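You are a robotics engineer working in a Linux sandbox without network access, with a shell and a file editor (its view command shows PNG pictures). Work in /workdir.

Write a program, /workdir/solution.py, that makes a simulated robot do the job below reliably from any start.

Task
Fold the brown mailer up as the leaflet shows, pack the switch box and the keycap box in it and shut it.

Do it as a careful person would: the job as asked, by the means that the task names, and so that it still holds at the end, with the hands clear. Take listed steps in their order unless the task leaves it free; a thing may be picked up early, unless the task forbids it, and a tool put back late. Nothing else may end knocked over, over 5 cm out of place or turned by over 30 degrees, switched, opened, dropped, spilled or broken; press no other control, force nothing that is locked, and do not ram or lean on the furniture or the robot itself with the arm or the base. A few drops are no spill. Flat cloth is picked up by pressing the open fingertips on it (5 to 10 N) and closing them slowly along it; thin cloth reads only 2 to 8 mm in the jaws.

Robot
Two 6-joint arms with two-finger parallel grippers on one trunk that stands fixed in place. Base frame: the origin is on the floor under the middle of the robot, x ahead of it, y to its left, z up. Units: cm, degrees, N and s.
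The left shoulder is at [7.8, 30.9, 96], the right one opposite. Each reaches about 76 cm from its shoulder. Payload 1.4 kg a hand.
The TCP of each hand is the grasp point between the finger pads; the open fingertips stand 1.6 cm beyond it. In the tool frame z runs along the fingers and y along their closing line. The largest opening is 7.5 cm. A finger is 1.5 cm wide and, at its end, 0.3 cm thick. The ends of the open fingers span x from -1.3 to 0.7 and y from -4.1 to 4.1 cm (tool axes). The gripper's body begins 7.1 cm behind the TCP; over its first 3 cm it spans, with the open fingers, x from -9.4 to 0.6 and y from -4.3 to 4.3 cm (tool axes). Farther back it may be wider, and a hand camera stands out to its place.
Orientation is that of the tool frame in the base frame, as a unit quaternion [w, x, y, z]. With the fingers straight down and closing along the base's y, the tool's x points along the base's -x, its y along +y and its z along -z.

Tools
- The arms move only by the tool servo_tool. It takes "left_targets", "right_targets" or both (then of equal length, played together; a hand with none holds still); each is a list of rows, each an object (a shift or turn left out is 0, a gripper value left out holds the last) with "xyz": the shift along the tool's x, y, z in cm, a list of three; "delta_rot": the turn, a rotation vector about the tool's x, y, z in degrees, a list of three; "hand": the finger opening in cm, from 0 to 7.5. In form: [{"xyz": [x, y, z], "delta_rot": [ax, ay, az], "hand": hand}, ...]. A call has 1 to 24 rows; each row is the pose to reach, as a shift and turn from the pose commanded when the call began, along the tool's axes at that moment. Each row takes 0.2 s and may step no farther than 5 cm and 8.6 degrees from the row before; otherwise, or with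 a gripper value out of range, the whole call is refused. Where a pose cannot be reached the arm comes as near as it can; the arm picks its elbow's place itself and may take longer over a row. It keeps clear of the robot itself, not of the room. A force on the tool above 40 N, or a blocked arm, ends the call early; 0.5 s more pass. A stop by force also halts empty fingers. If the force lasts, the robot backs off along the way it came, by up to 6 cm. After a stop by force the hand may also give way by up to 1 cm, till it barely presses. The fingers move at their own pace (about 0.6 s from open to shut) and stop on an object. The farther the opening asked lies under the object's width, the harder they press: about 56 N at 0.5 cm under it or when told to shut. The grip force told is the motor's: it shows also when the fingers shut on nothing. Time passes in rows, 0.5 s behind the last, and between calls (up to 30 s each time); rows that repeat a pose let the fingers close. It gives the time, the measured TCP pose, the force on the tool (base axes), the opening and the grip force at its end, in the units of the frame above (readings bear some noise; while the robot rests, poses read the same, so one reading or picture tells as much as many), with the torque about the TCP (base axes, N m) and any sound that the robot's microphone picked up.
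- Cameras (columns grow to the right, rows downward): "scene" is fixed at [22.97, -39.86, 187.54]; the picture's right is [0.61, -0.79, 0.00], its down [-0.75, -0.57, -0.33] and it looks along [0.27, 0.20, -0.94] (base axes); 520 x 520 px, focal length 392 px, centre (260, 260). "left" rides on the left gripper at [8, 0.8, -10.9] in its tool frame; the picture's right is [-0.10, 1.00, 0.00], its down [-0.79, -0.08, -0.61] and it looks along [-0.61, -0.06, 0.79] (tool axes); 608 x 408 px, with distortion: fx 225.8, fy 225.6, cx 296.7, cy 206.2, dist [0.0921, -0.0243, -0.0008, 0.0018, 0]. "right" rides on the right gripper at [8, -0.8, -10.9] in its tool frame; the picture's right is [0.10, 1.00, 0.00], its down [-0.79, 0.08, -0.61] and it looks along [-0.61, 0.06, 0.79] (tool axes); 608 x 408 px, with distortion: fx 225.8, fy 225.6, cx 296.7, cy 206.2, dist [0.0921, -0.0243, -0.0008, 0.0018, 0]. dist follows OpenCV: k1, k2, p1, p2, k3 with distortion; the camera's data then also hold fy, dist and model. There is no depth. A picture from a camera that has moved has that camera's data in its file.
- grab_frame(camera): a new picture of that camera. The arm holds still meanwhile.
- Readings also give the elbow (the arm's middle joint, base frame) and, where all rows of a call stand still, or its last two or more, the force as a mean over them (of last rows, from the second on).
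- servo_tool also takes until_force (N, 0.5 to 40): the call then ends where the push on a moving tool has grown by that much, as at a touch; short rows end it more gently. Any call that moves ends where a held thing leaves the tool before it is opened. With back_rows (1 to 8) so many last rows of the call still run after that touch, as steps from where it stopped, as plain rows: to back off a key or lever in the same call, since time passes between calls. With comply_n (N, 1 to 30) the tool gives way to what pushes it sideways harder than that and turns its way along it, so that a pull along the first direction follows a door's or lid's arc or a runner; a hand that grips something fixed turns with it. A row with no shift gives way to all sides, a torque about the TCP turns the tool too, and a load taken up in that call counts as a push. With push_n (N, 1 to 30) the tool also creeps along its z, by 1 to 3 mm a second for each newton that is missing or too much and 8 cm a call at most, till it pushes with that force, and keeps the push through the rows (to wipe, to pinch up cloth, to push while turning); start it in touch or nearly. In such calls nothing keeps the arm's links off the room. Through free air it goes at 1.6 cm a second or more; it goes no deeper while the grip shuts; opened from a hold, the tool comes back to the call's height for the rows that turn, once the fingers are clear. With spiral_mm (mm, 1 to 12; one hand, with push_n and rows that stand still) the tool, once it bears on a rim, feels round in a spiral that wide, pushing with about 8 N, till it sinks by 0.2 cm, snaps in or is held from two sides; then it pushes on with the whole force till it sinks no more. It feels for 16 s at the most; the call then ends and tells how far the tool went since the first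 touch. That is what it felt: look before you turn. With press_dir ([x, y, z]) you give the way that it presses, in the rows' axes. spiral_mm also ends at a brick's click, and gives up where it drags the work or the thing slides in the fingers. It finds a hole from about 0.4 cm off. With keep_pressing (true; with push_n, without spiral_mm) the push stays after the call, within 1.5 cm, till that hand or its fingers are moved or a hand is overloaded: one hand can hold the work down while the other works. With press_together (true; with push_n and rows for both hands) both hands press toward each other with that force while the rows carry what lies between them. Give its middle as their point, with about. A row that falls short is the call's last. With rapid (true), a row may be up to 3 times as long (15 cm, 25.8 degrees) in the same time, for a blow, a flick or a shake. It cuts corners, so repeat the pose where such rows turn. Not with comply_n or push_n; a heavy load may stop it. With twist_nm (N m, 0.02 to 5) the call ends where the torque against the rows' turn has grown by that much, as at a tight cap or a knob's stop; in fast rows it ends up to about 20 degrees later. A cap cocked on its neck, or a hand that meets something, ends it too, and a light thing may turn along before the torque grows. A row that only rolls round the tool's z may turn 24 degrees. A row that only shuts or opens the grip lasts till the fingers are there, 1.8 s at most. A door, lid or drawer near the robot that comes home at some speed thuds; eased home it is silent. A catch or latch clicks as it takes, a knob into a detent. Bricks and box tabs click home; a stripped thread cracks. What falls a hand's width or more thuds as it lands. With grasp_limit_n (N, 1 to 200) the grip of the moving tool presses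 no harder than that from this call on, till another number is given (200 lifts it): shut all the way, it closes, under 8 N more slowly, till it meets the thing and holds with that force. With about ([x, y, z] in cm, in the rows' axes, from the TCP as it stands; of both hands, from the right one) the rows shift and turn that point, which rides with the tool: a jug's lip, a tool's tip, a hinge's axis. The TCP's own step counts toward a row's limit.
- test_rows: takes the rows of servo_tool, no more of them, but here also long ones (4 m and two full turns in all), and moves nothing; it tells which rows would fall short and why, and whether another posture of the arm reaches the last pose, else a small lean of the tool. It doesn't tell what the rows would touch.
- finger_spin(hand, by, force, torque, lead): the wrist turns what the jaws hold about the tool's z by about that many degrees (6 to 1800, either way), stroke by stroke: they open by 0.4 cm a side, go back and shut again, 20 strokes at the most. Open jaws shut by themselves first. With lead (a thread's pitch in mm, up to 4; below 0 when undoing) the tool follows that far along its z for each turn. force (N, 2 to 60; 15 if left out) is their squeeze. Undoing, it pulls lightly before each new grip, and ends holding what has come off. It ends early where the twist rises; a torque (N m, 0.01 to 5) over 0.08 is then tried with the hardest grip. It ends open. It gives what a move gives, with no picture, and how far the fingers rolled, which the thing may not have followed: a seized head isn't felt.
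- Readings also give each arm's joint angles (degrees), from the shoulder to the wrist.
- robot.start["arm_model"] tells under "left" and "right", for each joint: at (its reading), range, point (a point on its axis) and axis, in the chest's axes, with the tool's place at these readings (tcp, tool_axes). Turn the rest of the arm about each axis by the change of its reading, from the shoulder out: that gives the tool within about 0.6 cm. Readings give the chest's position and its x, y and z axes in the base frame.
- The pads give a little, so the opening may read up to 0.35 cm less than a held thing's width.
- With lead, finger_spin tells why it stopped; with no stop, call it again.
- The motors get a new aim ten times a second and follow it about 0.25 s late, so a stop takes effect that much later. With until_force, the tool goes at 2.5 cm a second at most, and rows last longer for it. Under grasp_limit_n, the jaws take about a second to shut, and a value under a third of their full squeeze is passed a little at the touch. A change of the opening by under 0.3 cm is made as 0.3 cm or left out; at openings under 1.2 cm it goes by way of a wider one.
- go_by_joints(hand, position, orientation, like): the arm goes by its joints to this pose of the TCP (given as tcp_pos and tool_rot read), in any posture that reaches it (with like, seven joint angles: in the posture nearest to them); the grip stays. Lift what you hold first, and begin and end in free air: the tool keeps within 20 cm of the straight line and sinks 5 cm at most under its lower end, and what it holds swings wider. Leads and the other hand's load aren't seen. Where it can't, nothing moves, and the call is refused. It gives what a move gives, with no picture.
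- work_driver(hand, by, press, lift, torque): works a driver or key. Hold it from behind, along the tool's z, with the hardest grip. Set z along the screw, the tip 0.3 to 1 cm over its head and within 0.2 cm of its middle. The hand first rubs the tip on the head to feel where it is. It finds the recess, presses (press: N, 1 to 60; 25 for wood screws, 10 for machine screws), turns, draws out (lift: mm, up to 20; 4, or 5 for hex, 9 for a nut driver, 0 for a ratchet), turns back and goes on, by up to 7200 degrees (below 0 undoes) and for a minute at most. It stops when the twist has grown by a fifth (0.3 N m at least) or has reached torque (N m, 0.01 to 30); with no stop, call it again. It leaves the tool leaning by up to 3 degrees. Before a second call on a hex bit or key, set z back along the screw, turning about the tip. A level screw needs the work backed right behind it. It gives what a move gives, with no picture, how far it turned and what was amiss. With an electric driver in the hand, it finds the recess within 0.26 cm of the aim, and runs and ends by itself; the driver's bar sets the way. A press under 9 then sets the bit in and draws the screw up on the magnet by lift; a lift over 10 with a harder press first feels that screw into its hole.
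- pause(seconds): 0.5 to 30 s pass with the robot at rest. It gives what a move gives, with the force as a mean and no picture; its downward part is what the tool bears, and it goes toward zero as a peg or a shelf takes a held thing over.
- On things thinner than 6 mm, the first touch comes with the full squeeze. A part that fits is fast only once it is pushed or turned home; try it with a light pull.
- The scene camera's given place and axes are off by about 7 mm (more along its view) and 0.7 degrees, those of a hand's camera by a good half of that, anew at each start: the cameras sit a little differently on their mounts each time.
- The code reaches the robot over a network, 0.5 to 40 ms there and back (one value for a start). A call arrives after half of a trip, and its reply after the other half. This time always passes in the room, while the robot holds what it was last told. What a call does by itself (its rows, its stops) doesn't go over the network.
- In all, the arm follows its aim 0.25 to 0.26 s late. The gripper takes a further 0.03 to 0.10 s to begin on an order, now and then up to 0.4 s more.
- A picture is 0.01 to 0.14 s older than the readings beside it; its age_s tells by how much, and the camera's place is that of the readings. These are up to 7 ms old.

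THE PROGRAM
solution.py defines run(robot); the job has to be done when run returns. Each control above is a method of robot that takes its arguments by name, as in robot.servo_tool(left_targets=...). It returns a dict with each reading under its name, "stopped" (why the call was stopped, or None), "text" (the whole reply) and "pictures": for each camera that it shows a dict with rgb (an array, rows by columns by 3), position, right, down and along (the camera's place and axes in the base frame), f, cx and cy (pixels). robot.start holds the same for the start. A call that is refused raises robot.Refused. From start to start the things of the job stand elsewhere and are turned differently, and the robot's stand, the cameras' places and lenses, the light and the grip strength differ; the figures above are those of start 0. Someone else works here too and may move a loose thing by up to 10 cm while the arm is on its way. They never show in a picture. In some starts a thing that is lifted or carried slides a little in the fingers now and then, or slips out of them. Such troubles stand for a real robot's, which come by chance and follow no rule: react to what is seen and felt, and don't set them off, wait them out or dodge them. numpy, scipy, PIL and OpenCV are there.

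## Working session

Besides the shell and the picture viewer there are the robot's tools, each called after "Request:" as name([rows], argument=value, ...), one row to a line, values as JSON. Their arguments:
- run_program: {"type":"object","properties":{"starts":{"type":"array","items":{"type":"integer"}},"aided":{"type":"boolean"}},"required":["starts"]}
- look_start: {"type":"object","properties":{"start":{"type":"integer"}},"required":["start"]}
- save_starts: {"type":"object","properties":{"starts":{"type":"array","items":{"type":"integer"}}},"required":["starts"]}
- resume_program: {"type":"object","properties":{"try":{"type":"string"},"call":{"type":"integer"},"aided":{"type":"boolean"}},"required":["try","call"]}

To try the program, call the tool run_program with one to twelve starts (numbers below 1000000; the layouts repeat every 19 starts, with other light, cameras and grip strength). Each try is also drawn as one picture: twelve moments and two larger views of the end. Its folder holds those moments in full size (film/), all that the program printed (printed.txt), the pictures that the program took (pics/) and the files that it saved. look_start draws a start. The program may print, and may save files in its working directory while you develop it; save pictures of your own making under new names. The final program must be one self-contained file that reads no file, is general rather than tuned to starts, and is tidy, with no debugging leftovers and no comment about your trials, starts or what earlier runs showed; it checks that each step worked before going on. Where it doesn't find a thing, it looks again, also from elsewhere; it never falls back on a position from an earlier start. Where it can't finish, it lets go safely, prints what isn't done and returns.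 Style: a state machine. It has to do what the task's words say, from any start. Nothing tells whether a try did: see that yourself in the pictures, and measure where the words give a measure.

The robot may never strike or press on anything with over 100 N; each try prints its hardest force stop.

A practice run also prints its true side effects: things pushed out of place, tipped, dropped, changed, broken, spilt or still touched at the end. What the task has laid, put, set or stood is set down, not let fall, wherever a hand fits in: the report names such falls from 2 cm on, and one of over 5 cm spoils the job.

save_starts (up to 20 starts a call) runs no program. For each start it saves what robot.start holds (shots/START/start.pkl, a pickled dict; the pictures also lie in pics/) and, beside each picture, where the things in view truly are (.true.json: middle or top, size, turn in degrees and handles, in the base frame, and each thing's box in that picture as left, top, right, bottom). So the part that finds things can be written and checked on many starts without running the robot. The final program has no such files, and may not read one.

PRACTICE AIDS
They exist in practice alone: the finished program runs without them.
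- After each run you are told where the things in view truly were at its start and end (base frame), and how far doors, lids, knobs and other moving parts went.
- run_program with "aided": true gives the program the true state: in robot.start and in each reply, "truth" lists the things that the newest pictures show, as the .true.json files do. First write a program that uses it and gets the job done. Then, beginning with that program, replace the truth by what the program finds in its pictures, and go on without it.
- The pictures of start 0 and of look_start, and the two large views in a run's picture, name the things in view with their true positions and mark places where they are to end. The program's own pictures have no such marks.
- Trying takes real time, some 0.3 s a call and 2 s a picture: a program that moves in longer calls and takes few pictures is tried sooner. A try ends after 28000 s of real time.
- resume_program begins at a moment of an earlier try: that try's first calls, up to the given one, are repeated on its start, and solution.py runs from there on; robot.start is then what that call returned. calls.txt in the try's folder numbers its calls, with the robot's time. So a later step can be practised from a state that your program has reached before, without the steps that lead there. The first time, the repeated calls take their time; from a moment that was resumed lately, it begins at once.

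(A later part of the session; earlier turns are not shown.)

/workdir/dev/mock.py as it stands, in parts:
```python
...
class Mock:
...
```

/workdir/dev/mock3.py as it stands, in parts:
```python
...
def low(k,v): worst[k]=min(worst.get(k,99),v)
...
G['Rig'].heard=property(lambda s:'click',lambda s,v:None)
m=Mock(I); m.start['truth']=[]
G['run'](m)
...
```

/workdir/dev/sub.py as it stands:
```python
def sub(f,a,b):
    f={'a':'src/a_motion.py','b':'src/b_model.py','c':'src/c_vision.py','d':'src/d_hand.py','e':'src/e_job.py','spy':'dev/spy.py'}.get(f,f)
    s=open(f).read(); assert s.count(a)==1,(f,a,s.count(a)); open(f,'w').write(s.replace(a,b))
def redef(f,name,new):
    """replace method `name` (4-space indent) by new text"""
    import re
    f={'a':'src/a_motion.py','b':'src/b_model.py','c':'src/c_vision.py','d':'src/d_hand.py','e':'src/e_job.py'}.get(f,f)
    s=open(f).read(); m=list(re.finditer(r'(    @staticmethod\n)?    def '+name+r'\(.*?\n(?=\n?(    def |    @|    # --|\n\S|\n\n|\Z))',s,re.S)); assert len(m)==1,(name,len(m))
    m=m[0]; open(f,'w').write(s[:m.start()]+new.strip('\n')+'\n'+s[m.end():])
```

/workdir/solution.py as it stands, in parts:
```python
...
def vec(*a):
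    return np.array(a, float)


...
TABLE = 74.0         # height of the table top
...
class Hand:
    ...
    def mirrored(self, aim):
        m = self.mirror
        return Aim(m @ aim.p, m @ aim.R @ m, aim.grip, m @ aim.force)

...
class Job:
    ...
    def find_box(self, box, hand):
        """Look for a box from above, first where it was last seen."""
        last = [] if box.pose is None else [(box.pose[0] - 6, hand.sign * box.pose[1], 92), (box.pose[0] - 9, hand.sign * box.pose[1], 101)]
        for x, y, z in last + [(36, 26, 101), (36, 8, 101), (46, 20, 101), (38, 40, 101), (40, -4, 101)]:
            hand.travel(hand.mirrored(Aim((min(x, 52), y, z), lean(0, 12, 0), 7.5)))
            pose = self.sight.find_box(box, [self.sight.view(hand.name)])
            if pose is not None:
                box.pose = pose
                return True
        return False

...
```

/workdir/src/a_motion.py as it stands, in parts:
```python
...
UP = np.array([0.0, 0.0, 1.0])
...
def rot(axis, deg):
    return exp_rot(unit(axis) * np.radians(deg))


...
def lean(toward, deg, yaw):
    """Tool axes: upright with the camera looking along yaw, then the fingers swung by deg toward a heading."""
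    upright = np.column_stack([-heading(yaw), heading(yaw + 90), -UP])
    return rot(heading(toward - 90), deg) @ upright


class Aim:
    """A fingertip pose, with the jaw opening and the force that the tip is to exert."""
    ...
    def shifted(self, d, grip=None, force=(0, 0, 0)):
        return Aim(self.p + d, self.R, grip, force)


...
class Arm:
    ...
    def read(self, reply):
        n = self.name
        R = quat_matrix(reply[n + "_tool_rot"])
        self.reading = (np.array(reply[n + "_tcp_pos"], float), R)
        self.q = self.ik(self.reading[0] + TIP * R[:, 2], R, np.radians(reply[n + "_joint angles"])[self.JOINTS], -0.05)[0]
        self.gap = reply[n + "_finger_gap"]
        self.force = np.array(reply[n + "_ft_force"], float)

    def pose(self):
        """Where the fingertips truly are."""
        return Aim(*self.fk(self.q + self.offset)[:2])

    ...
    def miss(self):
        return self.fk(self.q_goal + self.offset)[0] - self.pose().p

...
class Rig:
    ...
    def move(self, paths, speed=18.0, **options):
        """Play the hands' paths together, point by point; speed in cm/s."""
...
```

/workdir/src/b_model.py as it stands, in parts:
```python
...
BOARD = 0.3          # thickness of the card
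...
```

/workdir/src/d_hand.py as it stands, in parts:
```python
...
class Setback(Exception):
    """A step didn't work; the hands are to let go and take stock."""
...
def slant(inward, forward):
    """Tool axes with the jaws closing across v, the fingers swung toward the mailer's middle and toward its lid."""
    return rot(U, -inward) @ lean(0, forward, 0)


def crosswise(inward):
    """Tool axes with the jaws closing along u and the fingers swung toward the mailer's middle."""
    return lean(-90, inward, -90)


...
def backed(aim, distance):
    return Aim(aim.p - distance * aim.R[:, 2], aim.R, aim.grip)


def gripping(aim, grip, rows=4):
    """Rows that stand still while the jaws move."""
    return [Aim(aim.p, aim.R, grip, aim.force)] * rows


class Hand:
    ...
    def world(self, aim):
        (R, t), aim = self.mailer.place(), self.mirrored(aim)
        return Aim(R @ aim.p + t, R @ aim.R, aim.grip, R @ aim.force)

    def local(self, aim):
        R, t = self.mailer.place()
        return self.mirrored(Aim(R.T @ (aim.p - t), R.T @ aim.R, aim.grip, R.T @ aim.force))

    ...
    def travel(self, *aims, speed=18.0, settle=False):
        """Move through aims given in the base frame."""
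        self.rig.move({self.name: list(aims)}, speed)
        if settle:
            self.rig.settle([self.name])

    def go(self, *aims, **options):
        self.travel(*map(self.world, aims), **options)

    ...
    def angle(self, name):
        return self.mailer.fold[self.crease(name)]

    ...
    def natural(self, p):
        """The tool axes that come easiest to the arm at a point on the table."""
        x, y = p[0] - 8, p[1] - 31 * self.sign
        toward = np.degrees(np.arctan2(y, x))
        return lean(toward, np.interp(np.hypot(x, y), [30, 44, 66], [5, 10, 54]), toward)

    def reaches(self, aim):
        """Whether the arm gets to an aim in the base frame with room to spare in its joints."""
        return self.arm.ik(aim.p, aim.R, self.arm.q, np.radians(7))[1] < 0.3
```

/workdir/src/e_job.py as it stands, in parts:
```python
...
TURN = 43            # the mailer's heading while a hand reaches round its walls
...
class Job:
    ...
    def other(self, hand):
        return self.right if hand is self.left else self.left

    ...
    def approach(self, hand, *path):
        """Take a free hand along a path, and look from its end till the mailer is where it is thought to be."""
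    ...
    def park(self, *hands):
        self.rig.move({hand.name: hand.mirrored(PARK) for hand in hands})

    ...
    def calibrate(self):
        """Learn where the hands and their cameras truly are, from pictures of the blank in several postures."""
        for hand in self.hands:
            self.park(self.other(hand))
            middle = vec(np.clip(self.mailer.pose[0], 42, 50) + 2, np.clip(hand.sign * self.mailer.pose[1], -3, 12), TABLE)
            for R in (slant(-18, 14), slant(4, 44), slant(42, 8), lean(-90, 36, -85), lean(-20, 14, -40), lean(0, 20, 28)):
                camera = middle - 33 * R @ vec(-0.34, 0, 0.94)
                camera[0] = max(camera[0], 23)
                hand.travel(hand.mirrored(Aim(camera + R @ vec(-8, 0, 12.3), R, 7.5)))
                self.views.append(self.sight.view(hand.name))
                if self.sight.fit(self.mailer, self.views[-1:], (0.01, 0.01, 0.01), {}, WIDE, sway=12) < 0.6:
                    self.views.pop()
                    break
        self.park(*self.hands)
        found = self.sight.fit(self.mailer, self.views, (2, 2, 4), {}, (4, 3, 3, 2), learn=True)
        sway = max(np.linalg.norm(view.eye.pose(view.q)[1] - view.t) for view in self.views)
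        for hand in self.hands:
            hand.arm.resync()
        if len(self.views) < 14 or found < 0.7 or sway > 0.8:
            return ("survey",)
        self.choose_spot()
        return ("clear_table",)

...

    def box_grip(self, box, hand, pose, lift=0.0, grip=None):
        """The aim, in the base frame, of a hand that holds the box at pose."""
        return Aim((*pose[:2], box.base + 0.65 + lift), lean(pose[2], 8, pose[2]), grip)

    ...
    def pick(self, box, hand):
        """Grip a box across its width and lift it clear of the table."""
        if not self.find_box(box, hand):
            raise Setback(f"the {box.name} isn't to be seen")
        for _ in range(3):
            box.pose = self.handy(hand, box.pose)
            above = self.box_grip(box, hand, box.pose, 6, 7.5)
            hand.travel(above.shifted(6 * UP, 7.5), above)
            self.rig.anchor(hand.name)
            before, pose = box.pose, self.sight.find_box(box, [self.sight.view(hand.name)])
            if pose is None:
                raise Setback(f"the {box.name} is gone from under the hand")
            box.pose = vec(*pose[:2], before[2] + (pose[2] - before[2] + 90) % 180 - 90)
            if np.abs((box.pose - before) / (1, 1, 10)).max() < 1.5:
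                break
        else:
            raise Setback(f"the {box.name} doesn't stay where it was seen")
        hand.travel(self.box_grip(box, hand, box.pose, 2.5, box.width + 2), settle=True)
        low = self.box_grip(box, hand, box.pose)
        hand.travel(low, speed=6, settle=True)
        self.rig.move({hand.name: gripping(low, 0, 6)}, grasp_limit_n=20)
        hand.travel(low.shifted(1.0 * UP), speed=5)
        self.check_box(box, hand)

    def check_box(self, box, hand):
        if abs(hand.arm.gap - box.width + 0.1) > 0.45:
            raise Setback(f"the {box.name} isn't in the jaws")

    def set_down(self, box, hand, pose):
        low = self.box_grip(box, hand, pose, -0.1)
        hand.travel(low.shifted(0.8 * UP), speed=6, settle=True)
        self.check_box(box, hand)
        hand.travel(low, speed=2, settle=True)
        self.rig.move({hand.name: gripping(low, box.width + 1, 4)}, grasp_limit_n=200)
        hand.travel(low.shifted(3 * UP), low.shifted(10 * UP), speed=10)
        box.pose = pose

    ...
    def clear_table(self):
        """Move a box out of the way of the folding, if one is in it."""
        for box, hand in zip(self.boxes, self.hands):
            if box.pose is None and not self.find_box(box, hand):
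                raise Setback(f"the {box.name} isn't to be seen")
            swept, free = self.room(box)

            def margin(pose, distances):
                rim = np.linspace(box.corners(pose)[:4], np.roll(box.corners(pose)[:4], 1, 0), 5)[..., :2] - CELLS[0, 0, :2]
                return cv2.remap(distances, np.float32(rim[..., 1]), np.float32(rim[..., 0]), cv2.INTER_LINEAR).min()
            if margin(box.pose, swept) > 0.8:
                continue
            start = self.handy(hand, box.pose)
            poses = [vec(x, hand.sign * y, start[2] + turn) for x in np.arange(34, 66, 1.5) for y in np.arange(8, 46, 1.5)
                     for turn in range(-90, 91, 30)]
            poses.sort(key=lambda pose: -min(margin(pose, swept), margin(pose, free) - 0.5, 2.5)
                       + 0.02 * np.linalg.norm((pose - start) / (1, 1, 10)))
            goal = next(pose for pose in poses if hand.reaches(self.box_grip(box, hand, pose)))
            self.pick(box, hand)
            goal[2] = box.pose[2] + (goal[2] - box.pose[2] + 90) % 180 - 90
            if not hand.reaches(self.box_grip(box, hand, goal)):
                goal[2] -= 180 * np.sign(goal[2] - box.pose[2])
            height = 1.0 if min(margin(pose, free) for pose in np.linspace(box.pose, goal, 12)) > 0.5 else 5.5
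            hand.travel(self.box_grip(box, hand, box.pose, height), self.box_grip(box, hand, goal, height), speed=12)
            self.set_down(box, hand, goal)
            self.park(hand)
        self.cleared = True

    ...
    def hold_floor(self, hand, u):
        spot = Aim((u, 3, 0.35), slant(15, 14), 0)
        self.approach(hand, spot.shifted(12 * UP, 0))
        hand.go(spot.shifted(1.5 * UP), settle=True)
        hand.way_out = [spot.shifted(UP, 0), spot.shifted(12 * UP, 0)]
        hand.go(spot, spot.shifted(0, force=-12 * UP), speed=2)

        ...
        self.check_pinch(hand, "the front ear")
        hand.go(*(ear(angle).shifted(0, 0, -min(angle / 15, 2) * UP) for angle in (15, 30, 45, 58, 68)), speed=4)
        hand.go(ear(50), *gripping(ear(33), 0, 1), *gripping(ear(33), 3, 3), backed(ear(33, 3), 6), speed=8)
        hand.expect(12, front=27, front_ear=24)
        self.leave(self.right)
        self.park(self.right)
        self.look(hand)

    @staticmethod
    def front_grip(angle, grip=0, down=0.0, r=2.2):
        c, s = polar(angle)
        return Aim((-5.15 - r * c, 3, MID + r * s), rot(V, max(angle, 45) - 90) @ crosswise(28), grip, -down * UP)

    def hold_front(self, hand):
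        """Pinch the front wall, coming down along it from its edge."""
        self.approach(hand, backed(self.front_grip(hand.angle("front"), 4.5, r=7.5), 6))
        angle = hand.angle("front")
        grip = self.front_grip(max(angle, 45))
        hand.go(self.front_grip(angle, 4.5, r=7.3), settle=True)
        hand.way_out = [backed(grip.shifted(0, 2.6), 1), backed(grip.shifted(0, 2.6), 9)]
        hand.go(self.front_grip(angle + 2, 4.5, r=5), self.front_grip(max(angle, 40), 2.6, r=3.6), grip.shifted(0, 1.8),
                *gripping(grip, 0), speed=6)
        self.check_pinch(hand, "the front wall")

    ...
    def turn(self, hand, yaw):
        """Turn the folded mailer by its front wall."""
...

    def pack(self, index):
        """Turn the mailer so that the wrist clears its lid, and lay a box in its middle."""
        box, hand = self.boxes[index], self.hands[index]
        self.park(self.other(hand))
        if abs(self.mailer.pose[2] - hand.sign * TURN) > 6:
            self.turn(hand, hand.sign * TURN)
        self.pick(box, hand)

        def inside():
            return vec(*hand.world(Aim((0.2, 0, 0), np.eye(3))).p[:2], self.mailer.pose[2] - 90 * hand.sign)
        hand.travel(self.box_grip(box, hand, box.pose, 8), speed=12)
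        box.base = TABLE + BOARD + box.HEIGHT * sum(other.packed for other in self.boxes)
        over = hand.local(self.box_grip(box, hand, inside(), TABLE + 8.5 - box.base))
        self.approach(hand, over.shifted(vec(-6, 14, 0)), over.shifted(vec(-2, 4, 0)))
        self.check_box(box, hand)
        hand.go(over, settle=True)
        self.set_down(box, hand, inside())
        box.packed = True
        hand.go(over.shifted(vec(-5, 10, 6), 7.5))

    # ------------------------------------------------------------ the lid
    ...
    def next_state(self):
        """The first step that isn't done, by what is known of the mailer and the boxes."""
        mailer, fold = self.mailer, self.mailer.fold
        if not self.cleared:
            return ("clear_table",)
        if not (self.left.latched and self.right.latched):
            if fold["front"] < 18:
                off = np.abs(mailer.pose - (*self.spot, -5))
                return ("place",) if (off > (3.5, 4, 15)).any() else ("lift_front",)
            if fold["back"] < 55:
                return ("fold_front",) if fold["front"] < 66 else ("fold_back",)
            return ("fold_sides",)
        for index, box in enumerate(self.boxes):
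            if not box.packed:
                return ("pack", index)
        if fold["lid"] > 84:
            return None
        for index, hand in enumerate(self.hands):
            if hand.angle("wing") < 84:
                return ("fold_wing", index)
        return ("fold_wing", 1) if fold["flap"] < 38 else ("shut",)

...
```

```bash
cd /workdir && python3 - <<'E'
exec(open('dev/sub.py').read())
sub('d','np.radians(7))[1] < 0.3','np.radians(10))[1] < 0.3')
sub('e','''np.clip(self.mailer.pose[0], 42, 50) + 2, np.clip(hand.sign * self.mailer.pose[1], -3, 12)''','''np.clip(self.mailer.pose[0] + 2, 44, 49), np.clip(hand.sign * self.mailer.pose[1], 0, 12)''')
sub('e','slant(-18, 14)','slant(-14, 22)')
sub('e','lean(0, 20, 28))','lean(0, 25, 28))')
redef('e','box_grip','''
    @staticmethod
    def box_grip(box, pose, lift=0.0, grip=None, forward=22):
        """The aim, in the base frame, of a hand that holds the box at pose."""
        return Aim((*pose[:2], box.base + 0.85 + lift), lean(pose[2], forward, pose[2]), grip)
''')
s=open('src/e_job.py').read().replace('box_grip(box, hand, ','box_grip(box, '); open('src/e_job.py','w').write(s)
sub('e','self.box_grip(box, box.pose, 6, 7.5)','self.box_grip(box, box.pose, 6, 7.5, 8)')
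sub('e','if hand.reaches(self.box_grip(box, pose)))','if hand.reaches(self.box_grip(box, pose, 8)))')
sub('e','if not hand.reaches(self.box_grip(box, goal)):','if not hand.reaches(self.box_grip(box, goal, 8)):')
redef('e','set_down','''
    def set_down(self, box, hand, low):
        """Lower the box till the hand is at low, and let go."""
        hand.travel(low.shifted(1.5 * UP), speed=6, settle=True)
        self.check_box(box, hand)
        hand.travel(low, speed=2, settle=True)
        if hand.arm.miss()[2] < -1:
            raise Setback(f"the {box.name} rests on something")
        self.rig.move({hand.name: gripping(low, box.width + 0.7, 4)}, grasp_limit_n=200)
        hand.travel(low.shifted(3 * UP), low.shifted(8 * UP), speed=10)
''')
sub('e','''            self.set_down(box, hand, goal)
''','''            self.set_down(box, hand, self.box_grip(box, goal, -0.1))
            box.pose = goal
''')
redef('e','pack','''
    def pack(self, index):
        """Turn the mailer so that the wrist clears its lid, and lay a box in its middle."""
        box, hand = self.boxes[index], self.hands[index]
        self.park(self.other(hand))
        if abs(self.mailer.pose[2] - hand.sign * TURN) > 6:
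            self.turn(hand, hand.sign * TURN)
        self.pick(box, hand)
        hand.travel(self.box_grip(box, box.pose, 7), speed=12)
        below = BOARD + box.HEIGHT * sum(other.packed for other in self.boxes)

        def over(u, v, z, tilt):
            return Aim((u, v, z + 0.85), rot(V, -tilt) @ crosswise(22))
        self.approach(hand, over(-6, 14, 9, 15), over(-2, 4, 9, 15))
        self.check_box(box, hand)
        hand.go(over(0, 0, 7.5, 8), settle=True)
        self.set_down(box, hand, hand.world(over(0, 0, below, 5)))
        box.packed = True
        hand.go(over(-3, 4, 11, 15), over(-6, 14, 13, 15))
''')
sub('e','''        spot = Aim((u, 3, 0.35), slant(15, 14), 0)
''','''        p = hand.world(Aim((u, 3, 0.5), np.eye(3))).p
        spot = hand.local(Aim(p, hand.natural(p), 0))
''')
E
dev/mk 1; python3 dev/mock3.py 9 | grep -v fold_sides | cut -c1-900;  for s in 15 6 5 10; do python3 dev/mock3.py $s | grep -E 'place|clear|calib|back' | cut -c1-300; done
```

```text
== survey call 0 t0 
== calibrate call 0 t0 
== clear_table call 15 t0 
== place call 40 t0  |nudge:1050 r:table=0.3
== place call 51 t0 
== lift_front call 62 t0  |peel:1085 hands=0.6 |peel:1087 hands=-0.0 |peel:1088 hands=-1.6 |lift_front:1117 l:table=0.8
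== fold_front call 91 t0  |approach:852 l:trunk=-0.3 |fold_front:1155 l:table=0.7
== fold_back call 109 t0  |fold_back:1172 l:table=0.5 |fold_back:1176 l:table=0.5 l:trunk=0.6
== pack 0 call 263 t0  |turn:1318 lB:T=0.6 |carry:1147 lB:L=0.2 lB:T=0.2 lB:w+=0.2 |pack:1337 lB:L=0.8 lB:T=0.7
FAIL 304 Setback the switch box rests on something ['pack:1338', 'set_down:977'] 

== calibrate call 0 t0 
== clear_table call 15 t0 
FAIL 37 Setback the keycap box rests on something ['clear_table:1017', 'set_down:977'] 
== calibrate call 0 t0 
== clear_table call 15 t0 
== place call 65 t0 
== place call 75 t0 
== fold_back call 132 t0  |fold_back:1172 l:table=0.5 |fold_back:1176 l:table=0.5 l:trunk=0.6
== fold_sides call 166 t0  |carry:1147 rB:T=0.2 |approach:852 l:elbow=-0.8 |push_ear:1199 hands=-0.2 |clamp_ears:1223 hands=0.0 |clamp_ears:1226 lB:fe+=0.8 |leave:867 hands=0.4 |right_back:1238 lB:fe+=0.8 |right_back:1241 lB:fe+=0.8 |roll_side:1259 lB:L=0.7 lB:w+=0.7 |roll_side:1262 lB:L=0.8 lB:fe+=
FAIL 327 Setback the switch box rests on something ['pack:1338', 'set_down:977'] 
== calibrate call 0 t0  |calibrate:891 l:elbow=-0.5
== clear_table call 15 t0 
== place call 40 t0 
== fold_back call 98 t0  |fold_back:1172 l:table=0.5 |fold_back:1176 l:table=0.5 l:trunk=0.6
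== fold_sides call 132 t0  |carry:1147 rB:T=0.2 |approach:852 l:elbow=-0.8 |push_ear:1199 hands=-0.2 |clamp_ears:1223 hands=0.0 |clamp_ears:1226 lB:fe+=0.8 |leave:867 hands=0.4 |right_back:1238 lB:fe+=0.8 |right_back:1241 lB:fe+=0.8 |roll_side:1259 lB:L=0.7 lB:w+=0.7 |roll_side:1262 lB:L=0.8 lB:fe+=
FAIL 293 Setback the switch box rests on something ['pack:1338', 'set_down:977'] 
== calibrate call 0 t0  |calibrate:891 r:elbow=-0.4
== clear_table call 15 t0 
== place call 65 t0 
== fold_back call 122 t0  |fold_back:1172 l:table=0.5 |fold_back:1176 l:table=0.5 l:trunk=0.6
== fold_sides call 156 t0  |carry:1147 rB:T=0.2 |approach:852 l:elbow=-0.7 |push_ear:1199 hands=-0.2 |clamp_ears:1223 hands=0.0 |clamp_ears:1226 lB:fe+=0.8 |leave:867 hands=0.4 |right_back:1238 lB:fe+=0.8 |right_back:1241 lB:fe+=0.8 |roll_side:1259 lB:L=0.7 lB:w+=0.7 |roll_side:1262 lB:L=0.8 lB:fe+=
FAIL 317 Setback the switch box rests on something ['pack:1338', 'set_down:977'] 
```

```bash
cd /workdir && python3 - <<'E'
exec(open('dev/sub.py').read())
sub('e','''        p = hand.world(Aim((u, 3, 0.5), np.eye(3))).p
        spot = hand.local(Aim(p, hand.natural(p), 0))
''','''        spot = Aim((u, 4, 0.45), slant(np.interp(hand.sign * self.mailer.pose[2], [-45, 0], [8, 20]), 14 + abs(self.mailer.pose[2]) / 3), 0)
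''')
sub('dev/mock3.py',"m=Mock(I);","G['Arm'].miss=lambda a:np.zeros(3)\nm=Mock(I);")
E
dev/mk 1; python3 dev/mock3.py 9 | grep -v fold_sides | cut -c1-900;  for s in 15 5; do python3 dev/mock3.py $s | grep -E 'place|clear|calib|back|lift|pack' | cut -c1-300; done
```

```text
== survey call 0 t0 
== calibrate call 0 t0 
== clear_table call 15 t0 
== place call 28 t0  |nudge:1050 r:table=0.3
== place call 36 t0 
== lift_front call 44 t0  |lift_front:1116 l:table=0.8
== fold_front call 64 t0  |approach:852 l:trunk=-0.3 |fold_front:1154 l:table=0.7
== fold_back call 76 t0  |fold_back:1171 l:table=0.5 |fold_back:1175 l:table=0.5 l:trunk=0.6
== pack 0 call 180 t0  |turn:1317 lB:T=0.6 |carry:1146 lB:L=0.2 lB:T=0.2 lB:w+=0.2 |pack:1336 lB:L=0.8 lB:T=0.7 |set_down:979 lB:L=0.4 lB:T=0.2
== pack 1 call 203 t0  |approach:852 r:wrist=-2.0 r:ik=-8.2 |turn:1317 rB:T=0.3 |carry:1146 rB:L=0.1 rB:w-=0.1 |pack:1336 rB:L=0.8 rB:T=0.7 |set_down:979 rB:L=0.4 rB:T=0.1
== fold_wing 0 call 227 t0  |carry:1146 rB:T=0.6 |bend_wing:1361 hands=0.6 lB:T=0.3
== fold_wing 1 call 256 t0  |bend_wing:1361 hands=0.6 |bend_flap:1391 r:wrist=-1.5
== shut call 284 t0  |shut:1432 rB:T=0.6 |shut:1434 rB:L=0.1 rB:T=0.0 rB:w-=0.3 r:elbow=-0.5
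END 301 

== calibrate call 0 t0 
== clear_table call 15 t0  |set_down:979 r:elbow=-12.1
== place call 28 t0 
== place call 36 t0 
== lift_front call 43 t0  |lift_front:1116 l:table=0.8
== fold_back call 75 t0  |fold_back:1171 l:table=0.5 |fold_back:1175 l:table=0.5 l:trunk=0.6
== fold_sides call 100 t0  |carry:1146 rB:T=0.2 |approach:852 l:elbow=-2.7 |push_ear:1198 hands=-0.2 |clamp_ears:1222 hands=0.0 |clamp_ears:1225 lB:fe+=0.8 |leave:867 hands=0.4 |right_back:1237 lB:fe+=0.8 |right_back:1240 lB:fe+=0.8 |roll_side:1258 lB:L=0.7 lB:w+=0.7 |roll_side:1260 r:shirt=0.0 |rol
== pack 0 call 179 t0  |turn:1317 lB:T=0.4 |carry:1146 lB:L=0.2 lB:T=0.1 lB:w+=0.2 |pack:1336 lB:L=0.8 lB:T=0.7 |set_down:979 lB:L=0.4 lB:T=0.2
== pack 1 call 202 t0  |approach:852 r:wrist=-2.0 r:ik=-7.4 |turn:1317 rB:T=0.2 |carry:1146 rB:L=0.1 rB:w-=0.1 |pick:950 r:elbow=-20.0 r:wrist=-2.0 r:ikp=-7.5 r:ik=-34.0 |pack:1329 r:elbow=-9.2 |approach:852 rB:T=0.1 |pack:1336 rB:L=0.8 |set_down:979 rB:L=0.4 rB:T=0.1
== calibrate call 0 t0  |calibrate:891 l:elbow=-0.5
== clear_table call 15 t0 
== place call 28 t0 
== lift_front call 36 t0  |lift_front:1116 l:table=0.8
== fold_back call 68 t0  |fold_back:1171 l:table=0.5 |fold_back:1175 l:table=0.5 l:trunk=0.6
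== fold_sides call 93 t0  |carry:1146 rB:T=0.2 |approach:852 l:elbow=-0.8 |push_ear:1198 hands=-0.2 |clamp_ears:1222 hands=0.0 |clamp_ears:1225 lB:fe+=0.8 |leave:867 hands=0.4 |right_back:1237 lB:fe+=0.8 |right_back:1240 lB:fe+=0.8 |roll_side:1258 lB:L=0.7 lB:w+=0.7 |roll_side:1261 lB:L=0.8 lB:fe+=0
== pack 0 call 172 t0  |turn:1317 lB:T=0.6 |carry:1146 lB:L=0.2 lB:T=0.2 lB:w+=0.2 |pack:1336 lB:L=0.8 lB:T=0.7 |set_down:979 lB:L=0.4 lB:T=0.2
== pack 1 call 195 t0  |approach:852 r:wrist=-2.0 r:ik=-8.2 |turn:1317 rB:T=0.3 |carry:1146 rB:L=0.1 rB:w-=0.1 |pack:1336 rB:L=0.8 rB:T=0.7 |set_down:979 rB:L=0.4 rB:T=0.1
```

```bash
cd /workdir && python3 - <<'E'
exec(open('dev/sub.py').read())
sub('e','if hand.reaches(self.box_grip(box, pose, 8)))','if hand.reaches(self.box_grip(box, pose, 7, forward=14)))')
sub('e','if not hand.reaches(self.box_grip(box, goal, 8)):','if not hand.reaches(self.box_grip(box, goal, 7, forward=14)):')
sub('e','''            above = self.box_grip(box, box.pose, 6, 7.5, 8)
            hand.travel(above.shifted(6 * UP, 7.5), above)
''','''            hand.travel(self.box_grip(box, box.pose, 10, 7.5), self.box_grip(box, box.pose, 6, 7.5, 12))
''')
sub('e','''            hand.travel(hand.mirrored(Aim((min(x, 52), y, z), lean(0, 12, 0), 7.5)))
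''','''            p = vec(min(x, 48), hand.sign * y, z)
            hand.travel(Aim(p, hand.natural(p + (z - TABLE) / 3 * U), 7.5))
''')
E
dev/mk 1 place; sed -i 's/^            self.pick(box, hand)$/            log(box.name,fm(start),fm(goal),round(margin(goal,swept),1),round(margin(goal,free),1)); self.pick(box, hand)/' solution.py; for s in $(seq 0 18); do echo -n "$s "; python3 dev/mock3.py $s | grep -vE '^(== (surv|calib|place|lift)|END|$)' | tr '\n' ' ' | cut -c28-300; done
```

```text
0 switch box 48.4,21.3,33.0 49.0,32.0,3.0 3.5 3.5 
1 keycap box 43.0,-14.0,79.0 58.0,-17.0,19.0 2.0 2.7 
2 keycap box 44.9,-15.7,8.0 56.5,-18.5,8.0 1.8 1.9 |set_down:978 r:shirt=0.6 
3 
4 switch box 50.5,25.8,8.0 52.0,30.5,-22.0 2.6 5.7 keycap box 44.3,-28.6,38.0 44.5,-32.0,8.0 3.4 5.4 == fold_front call 61 t0  |approach:852 l:trunk=-2.7 |fold_front:1154 l:table=0.7 == fold_back call 73 t0  |fold_back:1171 l:table=0.5 |fold_back:1175 l:table=0.5 l:trunk=0.6
5 switch box 39.6,17.6,-26.0 40.0,32.0,4.0 3.9 3.3 
6 switch box 38.7,27.8,11.0 40.0,30.5,11.0 2.7 3.2 keycap box 39.7,-25.6,-6.0 40.0,-30.5,-6.0 2.7 3.6 
7 keycap box 37.2,-21.1,3.0 40.0,-30.5,-27.0 3.0 3.3 
8 switch box 53.2,27.2,-27.0 55.0,29.0,-27.0 2.7 6.9 keycap box 52.0,-28.7,-35.0 52.0,-32.0,-5.0 3.6 5.6 
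9 keycap box 40.3,-12.5,54.0 40.0,-30.5,-6.0 2.7 3.6 
10 switch box 45.2,25.1,-26.0 44.5,32.0,4.0 3.6 5.4 keycap box 44.7,-24.9,69.0 44.5,-32.0,9.0 3.4 5.4 
11 switch box 51.0,26.3,-44.0 55.0,29.0,-44.0 3.1 6.2 
12 keycap box 52.7,-15.3,-48.0 56.5,-23.0,12.0 1.9 2.2 
13 switch box 49.1,27.0,-63.0 52.0,30.5,-33.0 2.7 8.1 
14 switch box 42.2,24.4,-14.0 40.0,30.5,16.0 2.7 3.0 
15 keycap box 40.2,-19.6,4.0 58.0,-23.0,4.0 2.0 2.7 
16 
17 keycap box 44.1,-20.6,31.0 49.0,-30.5,1.0 2.5 7.4 
18 switch box 43.2,23.0,-11.0 40.0,30.5,19.0 2.6 3.0 keycap box 44.4,-28.8,31.0 44.5,-32.0,1.0 3.9 3.9 
```

```bash
cd /workdir && python3 - <<'E'
exec(open('dev/sub.py').read())
sub('e','''backed(self.front_grip(hand.angle("front"), 4.5, r=7.5), 6))''','''self.front_grip(hand.angle("front"), r=7.5).shifted(vec(0, 3, 5), 4.5))''')
sub('e','''                off = np.abs(mailer.pose - (*self.spot, -5))
                return ("place",) if (off > (3.5, 4, 15)).any()''','''                off = np.abs(mailer.pose - (*self.spot, -5) - (0.5, 0, 0))
                return ("place",) if (off > (3, 4, 15)).any()''')
E
dev/mk 1 pack
```

```text
(no output)
```

Request:
run_program(starts=[15,9,14], aided=true)

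```text
start 15: the program ran to its end; ended at 418 s after 268 calls; force stops 0; side effects: mailer is still touched; mailer left front ear is still touched; mailer right side is still touched; mailer right inner is still touched; mailer front is still touched; picture: runs/062_start15/film.png
truly, at the start (base frame, cm): brown mailer middle [45.6, 4.4, 74.1], turned -4.0 degrees; switch box middle [41.8, 37.8, 74.8], turned -115.0 degrees; brown mailer inside top [45.6, 4.8, 74.3], turned -4.0 degrees; keycap box middle [40.2, -19.6, 74.8], turned 4.0 degrees; brown mailer left back ear middle [35.4, 13.0, 74.1], turned to 0.0 degrees (shut 90.0, open 0.0); brown mailer left lid wing middle [36.9, 21.0, 74.1], turned to 0.0 degrees (shut 90.0, open 0.0); brown mailer left inner wall middle [27.5, 5.6, 74.1], turned to -0.0 degrees (shut 90.0, open 0.0); brown mailer left wall top middle [30.6, 5.4, 74.1], turned to -0.0 degrees (shut 90.0, open 0.0); brown mailer left outer wall middle [33.9, 5.2, 74.1], turned to -0.0 degrees (shut 90.0, open 0.0); brown mailer back wall middle [46.1, 12.5, 74.1], turned to -0.0 degrees (shut 90.0, open 0.0); brown mailer lid middle [46.6, 20.4, 74.1], turned to -0.0 degrees (shut 90.0, open 0.0); brown mailer left front ear middle [34.4, -2.7, 74.1], turned to -0.0 degrees (shut 90.0, open 0.0); brown mailer tuck flap middle [47.1, 27.9, 74.1], turned to -0.0 degrees (shut 90.0, open 0.0); folded teal t-shirt middle [51.4, -42.6, 76.9], turned -89.0 degrees; folded black t-shirt middle [53.1, -42.1, 74.9], turned -91.0 degrees; brown mailer front wall middle [45.1, -3.6, 74.1], turned to 0.0 degrees (shut 90.0, open 0.0)
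truly, at the end (base frame, cm): brown mailer middle [51.6, 1.8, 74.2], turned -69.0 degrees; switch box middle [41.8, 37.8, 74.8], turned -115.0 degrees; brown mailer inside top [52.0, 1.9, 74.4], turned -69.0 degrees; keycap box middle [34.4, -20.9, 74.8], turned -56.0 degrees; brown mailer right front ear middle [51.7, -7.2, 77.1], turned to 89.9 degrees (shut 90.0, open 0.0); brown mailer right inner wall middle [54.4, -5.7, 77.6], turned to 121.9 degrees (shut 90.0, open 0.0); brown mailer right outer wall middle [54.7, -6.4, 77.1], turned to 90.4 degrees (shut 90.0, open 0.0); brown mailer left front ear middle [45.7, 8.4, 77.1], turned to 94.9 degrees (shut 90.0, open 0.0); brown mailer right wall top middle [54.6, -6.1, 80.2], turned to 53.1 degrees (shut 90.0, open 0.0); brown mailer left outer wall middle [47.4, 12.8, 74.2], turned to 0.7 degrees (shut 90.0, open 0.0); brown mailer left back ear middle [51.7, 11.5, 77.4], turned to 75.9 degrees (shut 90.0, open 0.0); brown mailer left wall top middle [46.3, 15.8, 74.2], turned to 1.2 degrees (shut 90.0, open 0.0); brown mailer front wall middle [46.6, -0.1, 77.0], turned to 86.0 degrees (shut 90.0, open 0.0); brown mailer left inner wall middle [45.2, 18.7, 74.4], turned to 1.2 degrees (shut 90.0, open 0.0); brown mailer back wall middle [57.0, 3.9, 77.1], turned to 77.8 degrees (shut 90.0, open 0.0); brown mailer left lid wing middle [55.5, 13.7, 84.7], turned to -15.9 degrees (shut 90.0, open 0.0)
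truly, parts that move: brown mailer left back ear turns from 90 (shut) to 0 (open) degrees: 0 at the start, -10.8 to 134.4 on the way, 75.9 at the end; brown mailer left lid wing turns from 90 (shut) to 0 (open) degrees: 0 at the start, -32.4 to 0.4 on the way, -15.9 at the end; brown mailer left inner wall turns from 90 (shut) to 0 (open) degrees: -0 at the start, -0 to 1.2 on the way, 1.2 at the end; brown mailer left wall top turns from 90 (shut) to 0 (open) degrees: -0 at the start, -0 to 1.5 on the way, 1.2 at the end; brown mailer left outer wall turns from 90 (shut) to 0 (open) degrees: -0 at the start, -0 to 5.6 on the way, 0.7 at the end; brown mailer back wall turns from 90 (shut) to 0 (open) degrees: -0 at the start, -0 to 138.7 on the way, 77.8 at the end; brown mailer lid turns from 90 (shut) to 0 (open) degrees: -0 at the start, -2.1 to 6.2 on the way, 1.2 at the end; brown mailer left front ear turns from 90 (shut) to 0 (open) degrees: -0 at the start, -16.7 to 124.5 on the way, 94.9 at the end

start 9: the program ran to its end; ended at 105 s after 85 calls; force stops 1, the hardest at 40 N; side effects: none; picture: runs/062_start9/film.png
truly, at the start (base frame, cm): brown mailer middle [46.7, 17.8, 74.1], turned -165.0 degrees; switch box middle [40.2, 36.6, 74.8], turned -78.0 degrees; brown mailer inside top [46.8, 17.4, 74.3], turned -165.0 degrees; keycap box middle [40.3, -12.5, 74.8], turned -126.0 degrees; brown mailer right front ear middle [34.3, 22.7, 74.1], turned to -0.0 degrees (shut 90.0, open 0.0); brown mailer front wall middle [44.7, 25.6, 74.1], turned to 0.0 degrees (shut 90.0, open 0.0); brown mailer right lid wing middle [41.4, -0.1, 74.1], turned to 0.0 degrees (shut 90.0, open 0.0); brown mailer right back ear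 middle [38.4, 7.4, 74.1], turned to 0.0 degrees (shut 90.0, open 0.0); brown mailer right inner wall middle [29.2, 13.2, 74.1], turned to -0.0 degrees (shut 90.0, open 0.0); brown mailer right outer wall middle [35.4, 14.8, 74.1], turned to -0.0 degrees (shut 90.0, open 0.0); brown mailer right wall top middle [32.3, 14.0, 74.1], turned to -0.0 degrees (shut 90.0, open 0.0); brown mailer left front ear middle [55.1, 28.2, 74.1], turned to -0.0 degrees (shut 90.0, open 0.0); brown mailer lid middle [50.8, 2.4, 74.1], turned to -0.0 degrees (shut 90.0, open 0.0); brown mailer back wall middle [48.8, 10.0, 74.1], turned to -0.0 degrees (shut 90.0, open 0.0); brown mailer tuck flap middle [52.8, -4.8, 74.1], turned to -0.0 degrees (shut 90.0, open 0.0); brown mailer left outer wall middle [58.1, 20.8, 74.1], turned to -0.0 degrees (shut 90.0, open 0.0)
truly, at the end (base frame, cm): brown mailer middle [46.7, 17.8, 74.1], turned -165.0 degrees; switch box middle [40.4, 39.3, 74.8], turned -78.0 degrees; brown mailer inside top [46.8, 17.4, 74.3], turned -165.0 degrees; keycap box middle [57.6, -17.3, 74.8], turned -156.0 degrees; brown mailer right lid wing middle [41.4, -0.1, 74.1], turned to 0.0 degrees (shut 90.0, open 0.0); brown mailer tuck flap middle [52.8, -4.8, 74.1], turned to -0.0 degrees (shut 90.0, open 0.0); brown mailer lid middle [50.8, 2.4, 74.1], turned to -0.0 degrees (shut 90.0, open 0.0); brown mailer right back ear middle [38.4, 7.4, 74.1], turned to 0.0 degrees (shut 90.0, open 0.0); brown mailer back wall middle [48.8, 10.0, 74.1], turned to -0.0 degrees (shut 90.0, open 0.0); brown mailer left lid wing middle [60.3, 4.9, 74.1], turned to 0.0 degrees (shut 90.0, open 0.0); brown mailer right outer wall middle [35.4, 14.8, 74.1], turned to -0.0 degrees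 (shut 90.0, open 0.0); brown mailer right wall top middle [32.3, 14.0, 74.1], turned to -0.0 degrees (shut 90.0, open 0.0); brown mailer right inner wall middle [29.2, 13.2, 74.1], turned to -0.0 degrees (shut 90.0, open 0.0); brown mailer left back ear middle [59.2, 12.9, 74.1], turned to 0.0 degrees (shut 90.0, open 0.0); brown mailer right front ear middle [34.3, 22.7, 74.1], turned to -0.0 degrees (shut 90.0, open 0.0); brown mailer front wall middle [44.7, 25.6, 74.1], turned to 0.0 degrees (shut 90.0, open 0.0)
truly, parts that move: brown mailer right front ear turns from 90 (shut) to 0 (open) degrees: -0 at the start, -0 to -0 on the way, -0 at the end; brown mailer front wall turns from 90 (shut) to 0 (open) degrees: 0 at the start, 0 to 0 on the way, 0 at the end; brown mailer right lid wing turns from 90 (shut) to 0 (open) degrees: 0 at the start, 0 to 0 on the way, 0 at the end; brown mailer right back ear turns from 90 (shut) to 0 (open) degrees: 0 at the start, 0 to 0 on the way, 0 at the end; brown mailer right inner wall turns from 90 (shut) to 0 (open) degrees: -0 at the start, -0 to -0 on the way, -0 at the end; brown mailer right outer wall turns from 90 (shut) to 0 (open) degrees: -0 at the start, -0 to -0 on the way, -0 at the end; brown mailer right wall top turns from 90 (shut) to 0 (open) degrees: -0 at the start, -0 to -0 on the way, -0 at the end; brown mailer left front ear turns from 90 (shut) to 0 (open) degrees: -0 at the start, -0 to -0 on the way, -0 at the end

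start 14: the program ran to its end; ended at 405 s after 257 calls; force stops 0; side effects: mailer is still touched; mailer left front ear is still touched; mailer left back ear is still touched; mailer right side is still touched; mailer right inner is still touched; mailer left side is still touched; picture: runs/062_start14/film.png
truly, at the start (base frame, cm): brown mailer middle [36.1, 0.4, 74.1], turned -77.0 degrees; switch box middle [42.2, 24.4, 74.8], turned -14.0 degrees; brown mailer inside top [36.5, 0.5, 74.3], turned -77.0 degrees; keycap box middle [35.9, -25.5, 74.8], turned -23.0 degrees; brown mailer right front ear middle [30.9, -11.9, 74.1], turned to -0.0 degrees (shut 90.0, open 0.0); brown mailer left inner wall middle [31.9, 18.0, 74.1], turned to -0.0 degrees (shut 90.0, open 0.0); brown mailer left wall top middle [32.6, 15.0, 74.1], turned to -0.0 degrees (shut 90.0, open 0.0); brown mailer left outer wall middle [33.4, 11.8, 74.1], turned to -0.0 degrees (shut 90.0, open 0.0); brown mailer right outer wall middle [38.8, -11.0, 74.1], turned to -0.0 degrees (shut 90.0, open 0.0); brown mailer left back ear middle [41.3, 12.7, 74.1], turned to 0.0 degrees (shut 90.0, open 0.0); brown mailer right wall top middle [39.6, -14.2, 74.1], turned to -0.0 degrees (shut 90.0, open 0.0); brown mailer right inner wall middle [40.3, -17.2, 74.1], turned to -0.0 degrees (shut 90.0, open 0.0); brown mailer front wall middle [28.3, -1.5, 74.1], turned to 0.0 degrees (shut 90.0, open 0.0); brown mailer left front ear middle [25.9, 9.0, 74.1], turned to -0.0 degrees (shut 90.0, open 0.0); brown mailer left lid wing middle [49.3, 13.7, 74.1], turned to 0.0 degrees (shut 90.0, open 0.0); brown mailer right back ear middle [46.3, -8.2, 74.1], turned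 to 0.0 degrees (shut 90.0, open 0.0)
truly, at the end (base frame, cm): brown mailer middle [48.0, -0.1, 74.2], turned -91.0 degrees; switch box middle [41.4, 30.5, 74.8], turned 19.0 degrees; brown mailer inside top [48.4, -0.1, 74.4], turned -91.0 degrees; keycap box middle [35.9, -25.5, 74.8], turned -23.0 degrees; brown mailer right inner wall middle [47.9, -7.6, 77.9], turned to 121.7 degrees (shut 90.0, open 0.0); brown mailer right outer wall middle [47.9, -8.9, 77.2], turned to 90.2 degrees (shut 90.0, open 0.0); brown mailer right front ear middle [44.7, -8.5, 77.3], turned to 89.7 degrees (shut 90.0, open 0.0); brown mailer left front ear middle [44.9, 8.5, 77.1], turned to 89.7 degrees (shut 90.0, open 0.0); brown mailer right wall top middle [47.9, -8.6, 80.4], turned to 42.0 degrees (shut 90.0, open 0.0); brown mailer left outer wall middle [48.1, 11.6, 74.2], turned to 0.5 degrees (shut 90.0, open 0.0); brown mailer left back ear middle [51.9, 8.4, 77.5], turned to 89.9 degrees (shut 90.0, open 0.0); brown mailer left wall top middle [48.1, 14.9, 74.2], turned to 0.9 degrees (shut 90.0, open 0.0); brown mailer front wall middle [42.6, 0.0, 77.1], turned to 85.0 degrees (shut 90.0, open 0.0); brown mailer left inner wall middle [48.1, 18.0, 74.3], turned to 0.8 degrees (shut 90.0, open 0.0); brown mailer back wall middle [54.0, -0.1, 77.0], turned to 73.0 degrees (shut 90.0, open 0.0); brown mailer right lid wing middle [56.1, -9.9, 84.7], turned to 1.0 degrees (shut 90.0, open 0.0)
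truly, parts that move: brown mailer right front ear turns from 90 (shut) to 0 (open) degrees: -0 at the start, -12.7 to 129.7 on the way, 89.7 at the end; brown mailer left inner wall turns from 90 (shut) to 0 (open) degrees: -0 at the start, -0 to 1.3 on the way, 0.8 at the end; brown mailer left wall top turns from 90 (shut) to 0 (open) degrees: -0 at the start, -0 to 1.3 on the way, 0.9 at the end; brown mailer left outer wall turns from 90 (shut) to 0 (open) degrees: -0 at the start, -0 to 4.8 on the way, 0.5 at the end; brown mailer right outer wall turns from 90 (shut) to 0 (open) degrees: -0 at the start, -0 to 90.5 on the way, 90.2 at the end; brown mailer left back ear turns from 90 (shut) to 0 (open) degrees: 0 at the start, -14.5 to 129.7 on the way, 89.9 at the end; brown mailer right wall top turns from 90 (shut) to 0 (open) degrees: -0 at the start, -0 to 53.3 on the way, 42 at the end; brown mailer right inner wall turns from 90 (shut) to 0 (open) degrees: -0 at the start, -0 to 124.8 on the way, 121.7 at the end
```

```bash
cd /workdir && dev/lg 3
```

```text
#### runs/062_start14
== survey call 0 t0 M36.1,0.4,13
== calibrate call 3 t1 M36.1,0.4,13| off -1.4,-0.0,0.1| calib 14 q1.01 pose 34.7,0.4,13.1 sway 0.4,0.7 mm 0.2,0.3 deg| 0.5,0.2,0.5,2.3,0.4,-2.7 mount -1.7,-1.8,1.1 -0.2,-0.1,0.6,3.5,0.9,0.9 mount 1.8,-0.4,-4.7| box 30 swi d-1.0,0.2,2.8| box 30 key d-1.3,-0.2,-0.8
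== clear_table call 30 t40 M36.1,0.4,13| box 32 swi d-1.2,0.1,-1.0| box 35 swi d-1.3,0.1,0.2
== place call 47 t61 M36.1,0.4,13| look 52 lr q0.97 d-0.1,-0.0,0.1| look 58 lr q0.96 d-0.0,-0.1,-0.1
== lift_front call 58 t73 M46.7,-0.1,-8| look 61 r q0.95 d-0.0,0.1,-0.1| look 66 l q0.97 d-0.1,-0.0,-0.2| look 74 l q1.03 d-0.2,0.0,0.6| look 84 l q0.95 d-0.0,0.1,-0.9
== fold_front call 84 t112 M46.7,-0.1,-7 F=30 fe+=22| look 87 l q0.91 d-0.0,-0.2,-0.5| look 103 l q1.05 d-0.1,-0.1,-0.6 F79/85
== fold_back call 103 t157 M47.8,-0.9,42 F=85 fe+=-3| look 106 r q0.92 d0.1,0.1,-0.3 F79/85| look 112 l q0.91 d-0.2,-0.0,-0.6 F79/85| look 120 l q0.89 d-0.0,0.0,-0.3| look 123 l q0.92 d-0.3,-0.2,-0.8| look 131 l q0.85 d-0.0,-0.0,-0.5| look 147 l q1.03 d-0.1,-0.1,-0.7
== fold_sides call 147 t237 M47.8,-1.3,41 B=81 F=84 fe+=-3| look 151 r q0.94 d-0.2,0.0,-0.6| look 159 l q0.93 d-0.0,0.2,-0.7| look 169 l q0.90 d-0.1,0.1,-0.7| look 180 l q0.91 d-0.2,0.1,-0.9| look 190 r q0.90 d1.5,-0.1,-0.3!| look 199 r q1.12 d-0.1,-0.2,-0.2 be-13/0!| look 209 r q0.98 d-0.1,-0.2,-0.3 fe-79/73| look 212 r q0.95 d0.2,-0.3,-0.2| look 224 r q0.99 d-0.1,-0.1,-0.1| look 235 r q0.71 d-0.1,-0.2,-0.5 L15/0!| call 254 ['stopped in row 2 (right hand): the held thing left the tool; the commanded pose is now the measured one']
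FAIL 254 Blocked stopped in row 2 (right hand): the held thing left the tool; the commanded pose is now the measured one ['fold_sides:1299', 'roll_side:1265', 'latch:1274', 'go:770', 'travel:765', 'move:206', 'send:222'] M48.0,-0.1,-1 t1 B=73 be+=90 be-=90 F=8|
#### runs/062_start15
== survey call 0 t0 M45.6,4.4,86
== calibrate call 3 t2 M45.6,4.4,86| off -0.1,-0.8,-0.7| calib 14 q0.98 pose 45.5,3.6,85.3 sway 0.3,0.5 mm 0.2,0.4 deg| 0.7,-0.1,-0.2,-0.8,-0.2,2.2 mount 0.8,-2.6,1.6 -0.5,0.0,0.2,1.8,2.7,2.9 mount 2.0,1.1,-2.9| box 30 swi d0.7,-0.1,-1.2| box 30 key d-0.2,-0.7,-0.2
== clear_table call 30 t40 M45.6,4.4,86| box 32 key d-0.4,-0.5,-1.5| box 35 key d-0.3,-0.7,-0.2
== place call 49 t66 M45.6,4.4,86| look 53 l q0.94 d-0.1,0.1,-0.0| look 61 l q0.15 d-2.3,0.7,-21.2!
== place call 61 t80 M50.4,0.3,50| look 65 l q0.95 d-0.1,0.3,-0.6| look 73 l q0.89 d0.1,0.2,-0.1
== place call 73 t91 M50.9,-1.4,42| look 78 lr q0.97 d0.1,-0.1,0.1| look 84 lr q0.98 d-0.0,-0.0,0.2
== lift_front call 84 t104 M46.1,0.7,-4| look 87 r q0.95 d0.1,0.2,0.3| look 92 l q0.93 d-0.1,-0.0,0.4| look 100 l q1.01 d-0.2,-0.1,0.7| look 108 l q0.92 d0.1,-0.1,0.2
== fold_front call 108 t141 M46.1,0.7,-4 F=31 fe+=23| look 111 l q1.00 d0.2,0.0,-0.1| look 125 l q1.08 d-0.0,-0.1,-0.5 F78/85
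== fold_back call 125 t184 M46.7,0.0,44 F=85 fe+=-3| look 128 r q0.92 d0.0,0.2,-0.3 F78/85| look 133 l q0.91 d-0.1,-0.1,-0.5 F78/85| look 141 l q0.91 d0.0,0.0,-0.4| look 154 l q0.89 d-0.2,-0.2,-0.4 w+0/-16!
== fold_sides call 154 t246 M45.9,-0.2,40 B=80 F=85 fe+=-3 w+=-16| look 158 r q0.93 d-0.4,-0.1,-0.0 fe+2/-3| look 165 l q0.94 d-0.2,-0.0,-0.5 fe+2/-3| look 174 l q1.07 d-0.2,-0.0,-0.5| look 183 l q0.95 d0.0,0.1,0.5| look 192 r q0.97 d-0.0,-0.3,0.1| look 204 r q1.15 d-0.1,-0.1,-0.8 be+89/76!| look 213 r q0.20 d-1.5,-0.6,-12.7! fe+89/104! be-66/74 fe-95/14!| look 216 r q1.07 d0.0,-0.1,0.1 be-64/74!| look 219 r q1.07 d0.1,-0.2,-0.0| look 228 r q1.01 d0.1,-0.3,-0.3| look 239 r q0.76 d0.5,-0.1,-0.0 L12/1! fe+104/94!| call 265 ['stopped in row 4 (right hand): the held thing left the tool; the commanded pose is now the measured one']
FAIL 265 Blocked stopped in row 4 (right hand): the held thing left the tool; the commanded pose is now the measured one ['fold_sides:1299', 'roll_side:1265', 'latch:1276', 'go:770', 'travel:765', 'move:206', 'send:222'] M51.6,1.8,21 B=78 be+=76 be-=90 F=86 fe|
#### runs/062_start9
== survey call 0 t0 M46.7,17.8,-75
== calibrate call 3 t2 M46.7,17.8,-75| off -0.2,0.2,0.6| calib 14 q0.99 pose 46.5,18.0,-74.4 sway 0.3,0.7 mm 0.2,0.4 deg| -0.8,0.1,-0.1,1.0,-0.9,-1.7 mount 0.4,-0.6,2.1 1.6,-0.2,0.2,-1.9,1.9,-3.8 mount -1.6,-0.3,0.7| box 30 swi d0.1,0.3,0.5| box 30 key d0.5,0.4,1.0
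== clear_table call 30 t39 M46.7,17.8,-75| box 32 swi d-0.2,0.6,0.5| box 35 swi d-0.3,0.1,0.5| box 52 key d0.1,0.3,1.0| box 55 key d0.1,0.2,1.0
== place call 72 t92 M46.7,17.8,-75| look 76 r q0.90 d-0.1,-0.1,0.0| call 82 ['stopped in row 19 (right hand): the force on the tool passed its limit at 40 N (the readings are from after the stop); the commanded pose is now the m']
FAIL 82 Blocked stopped in row 19 (right hand): the force on the tool passed its limit at 40 N (the readings are from after the stop); the commanded pose is now the m ['place:1064', 'nudge:1050', 'move:206', 'send:222'] M46.7,17.8,-75|
```

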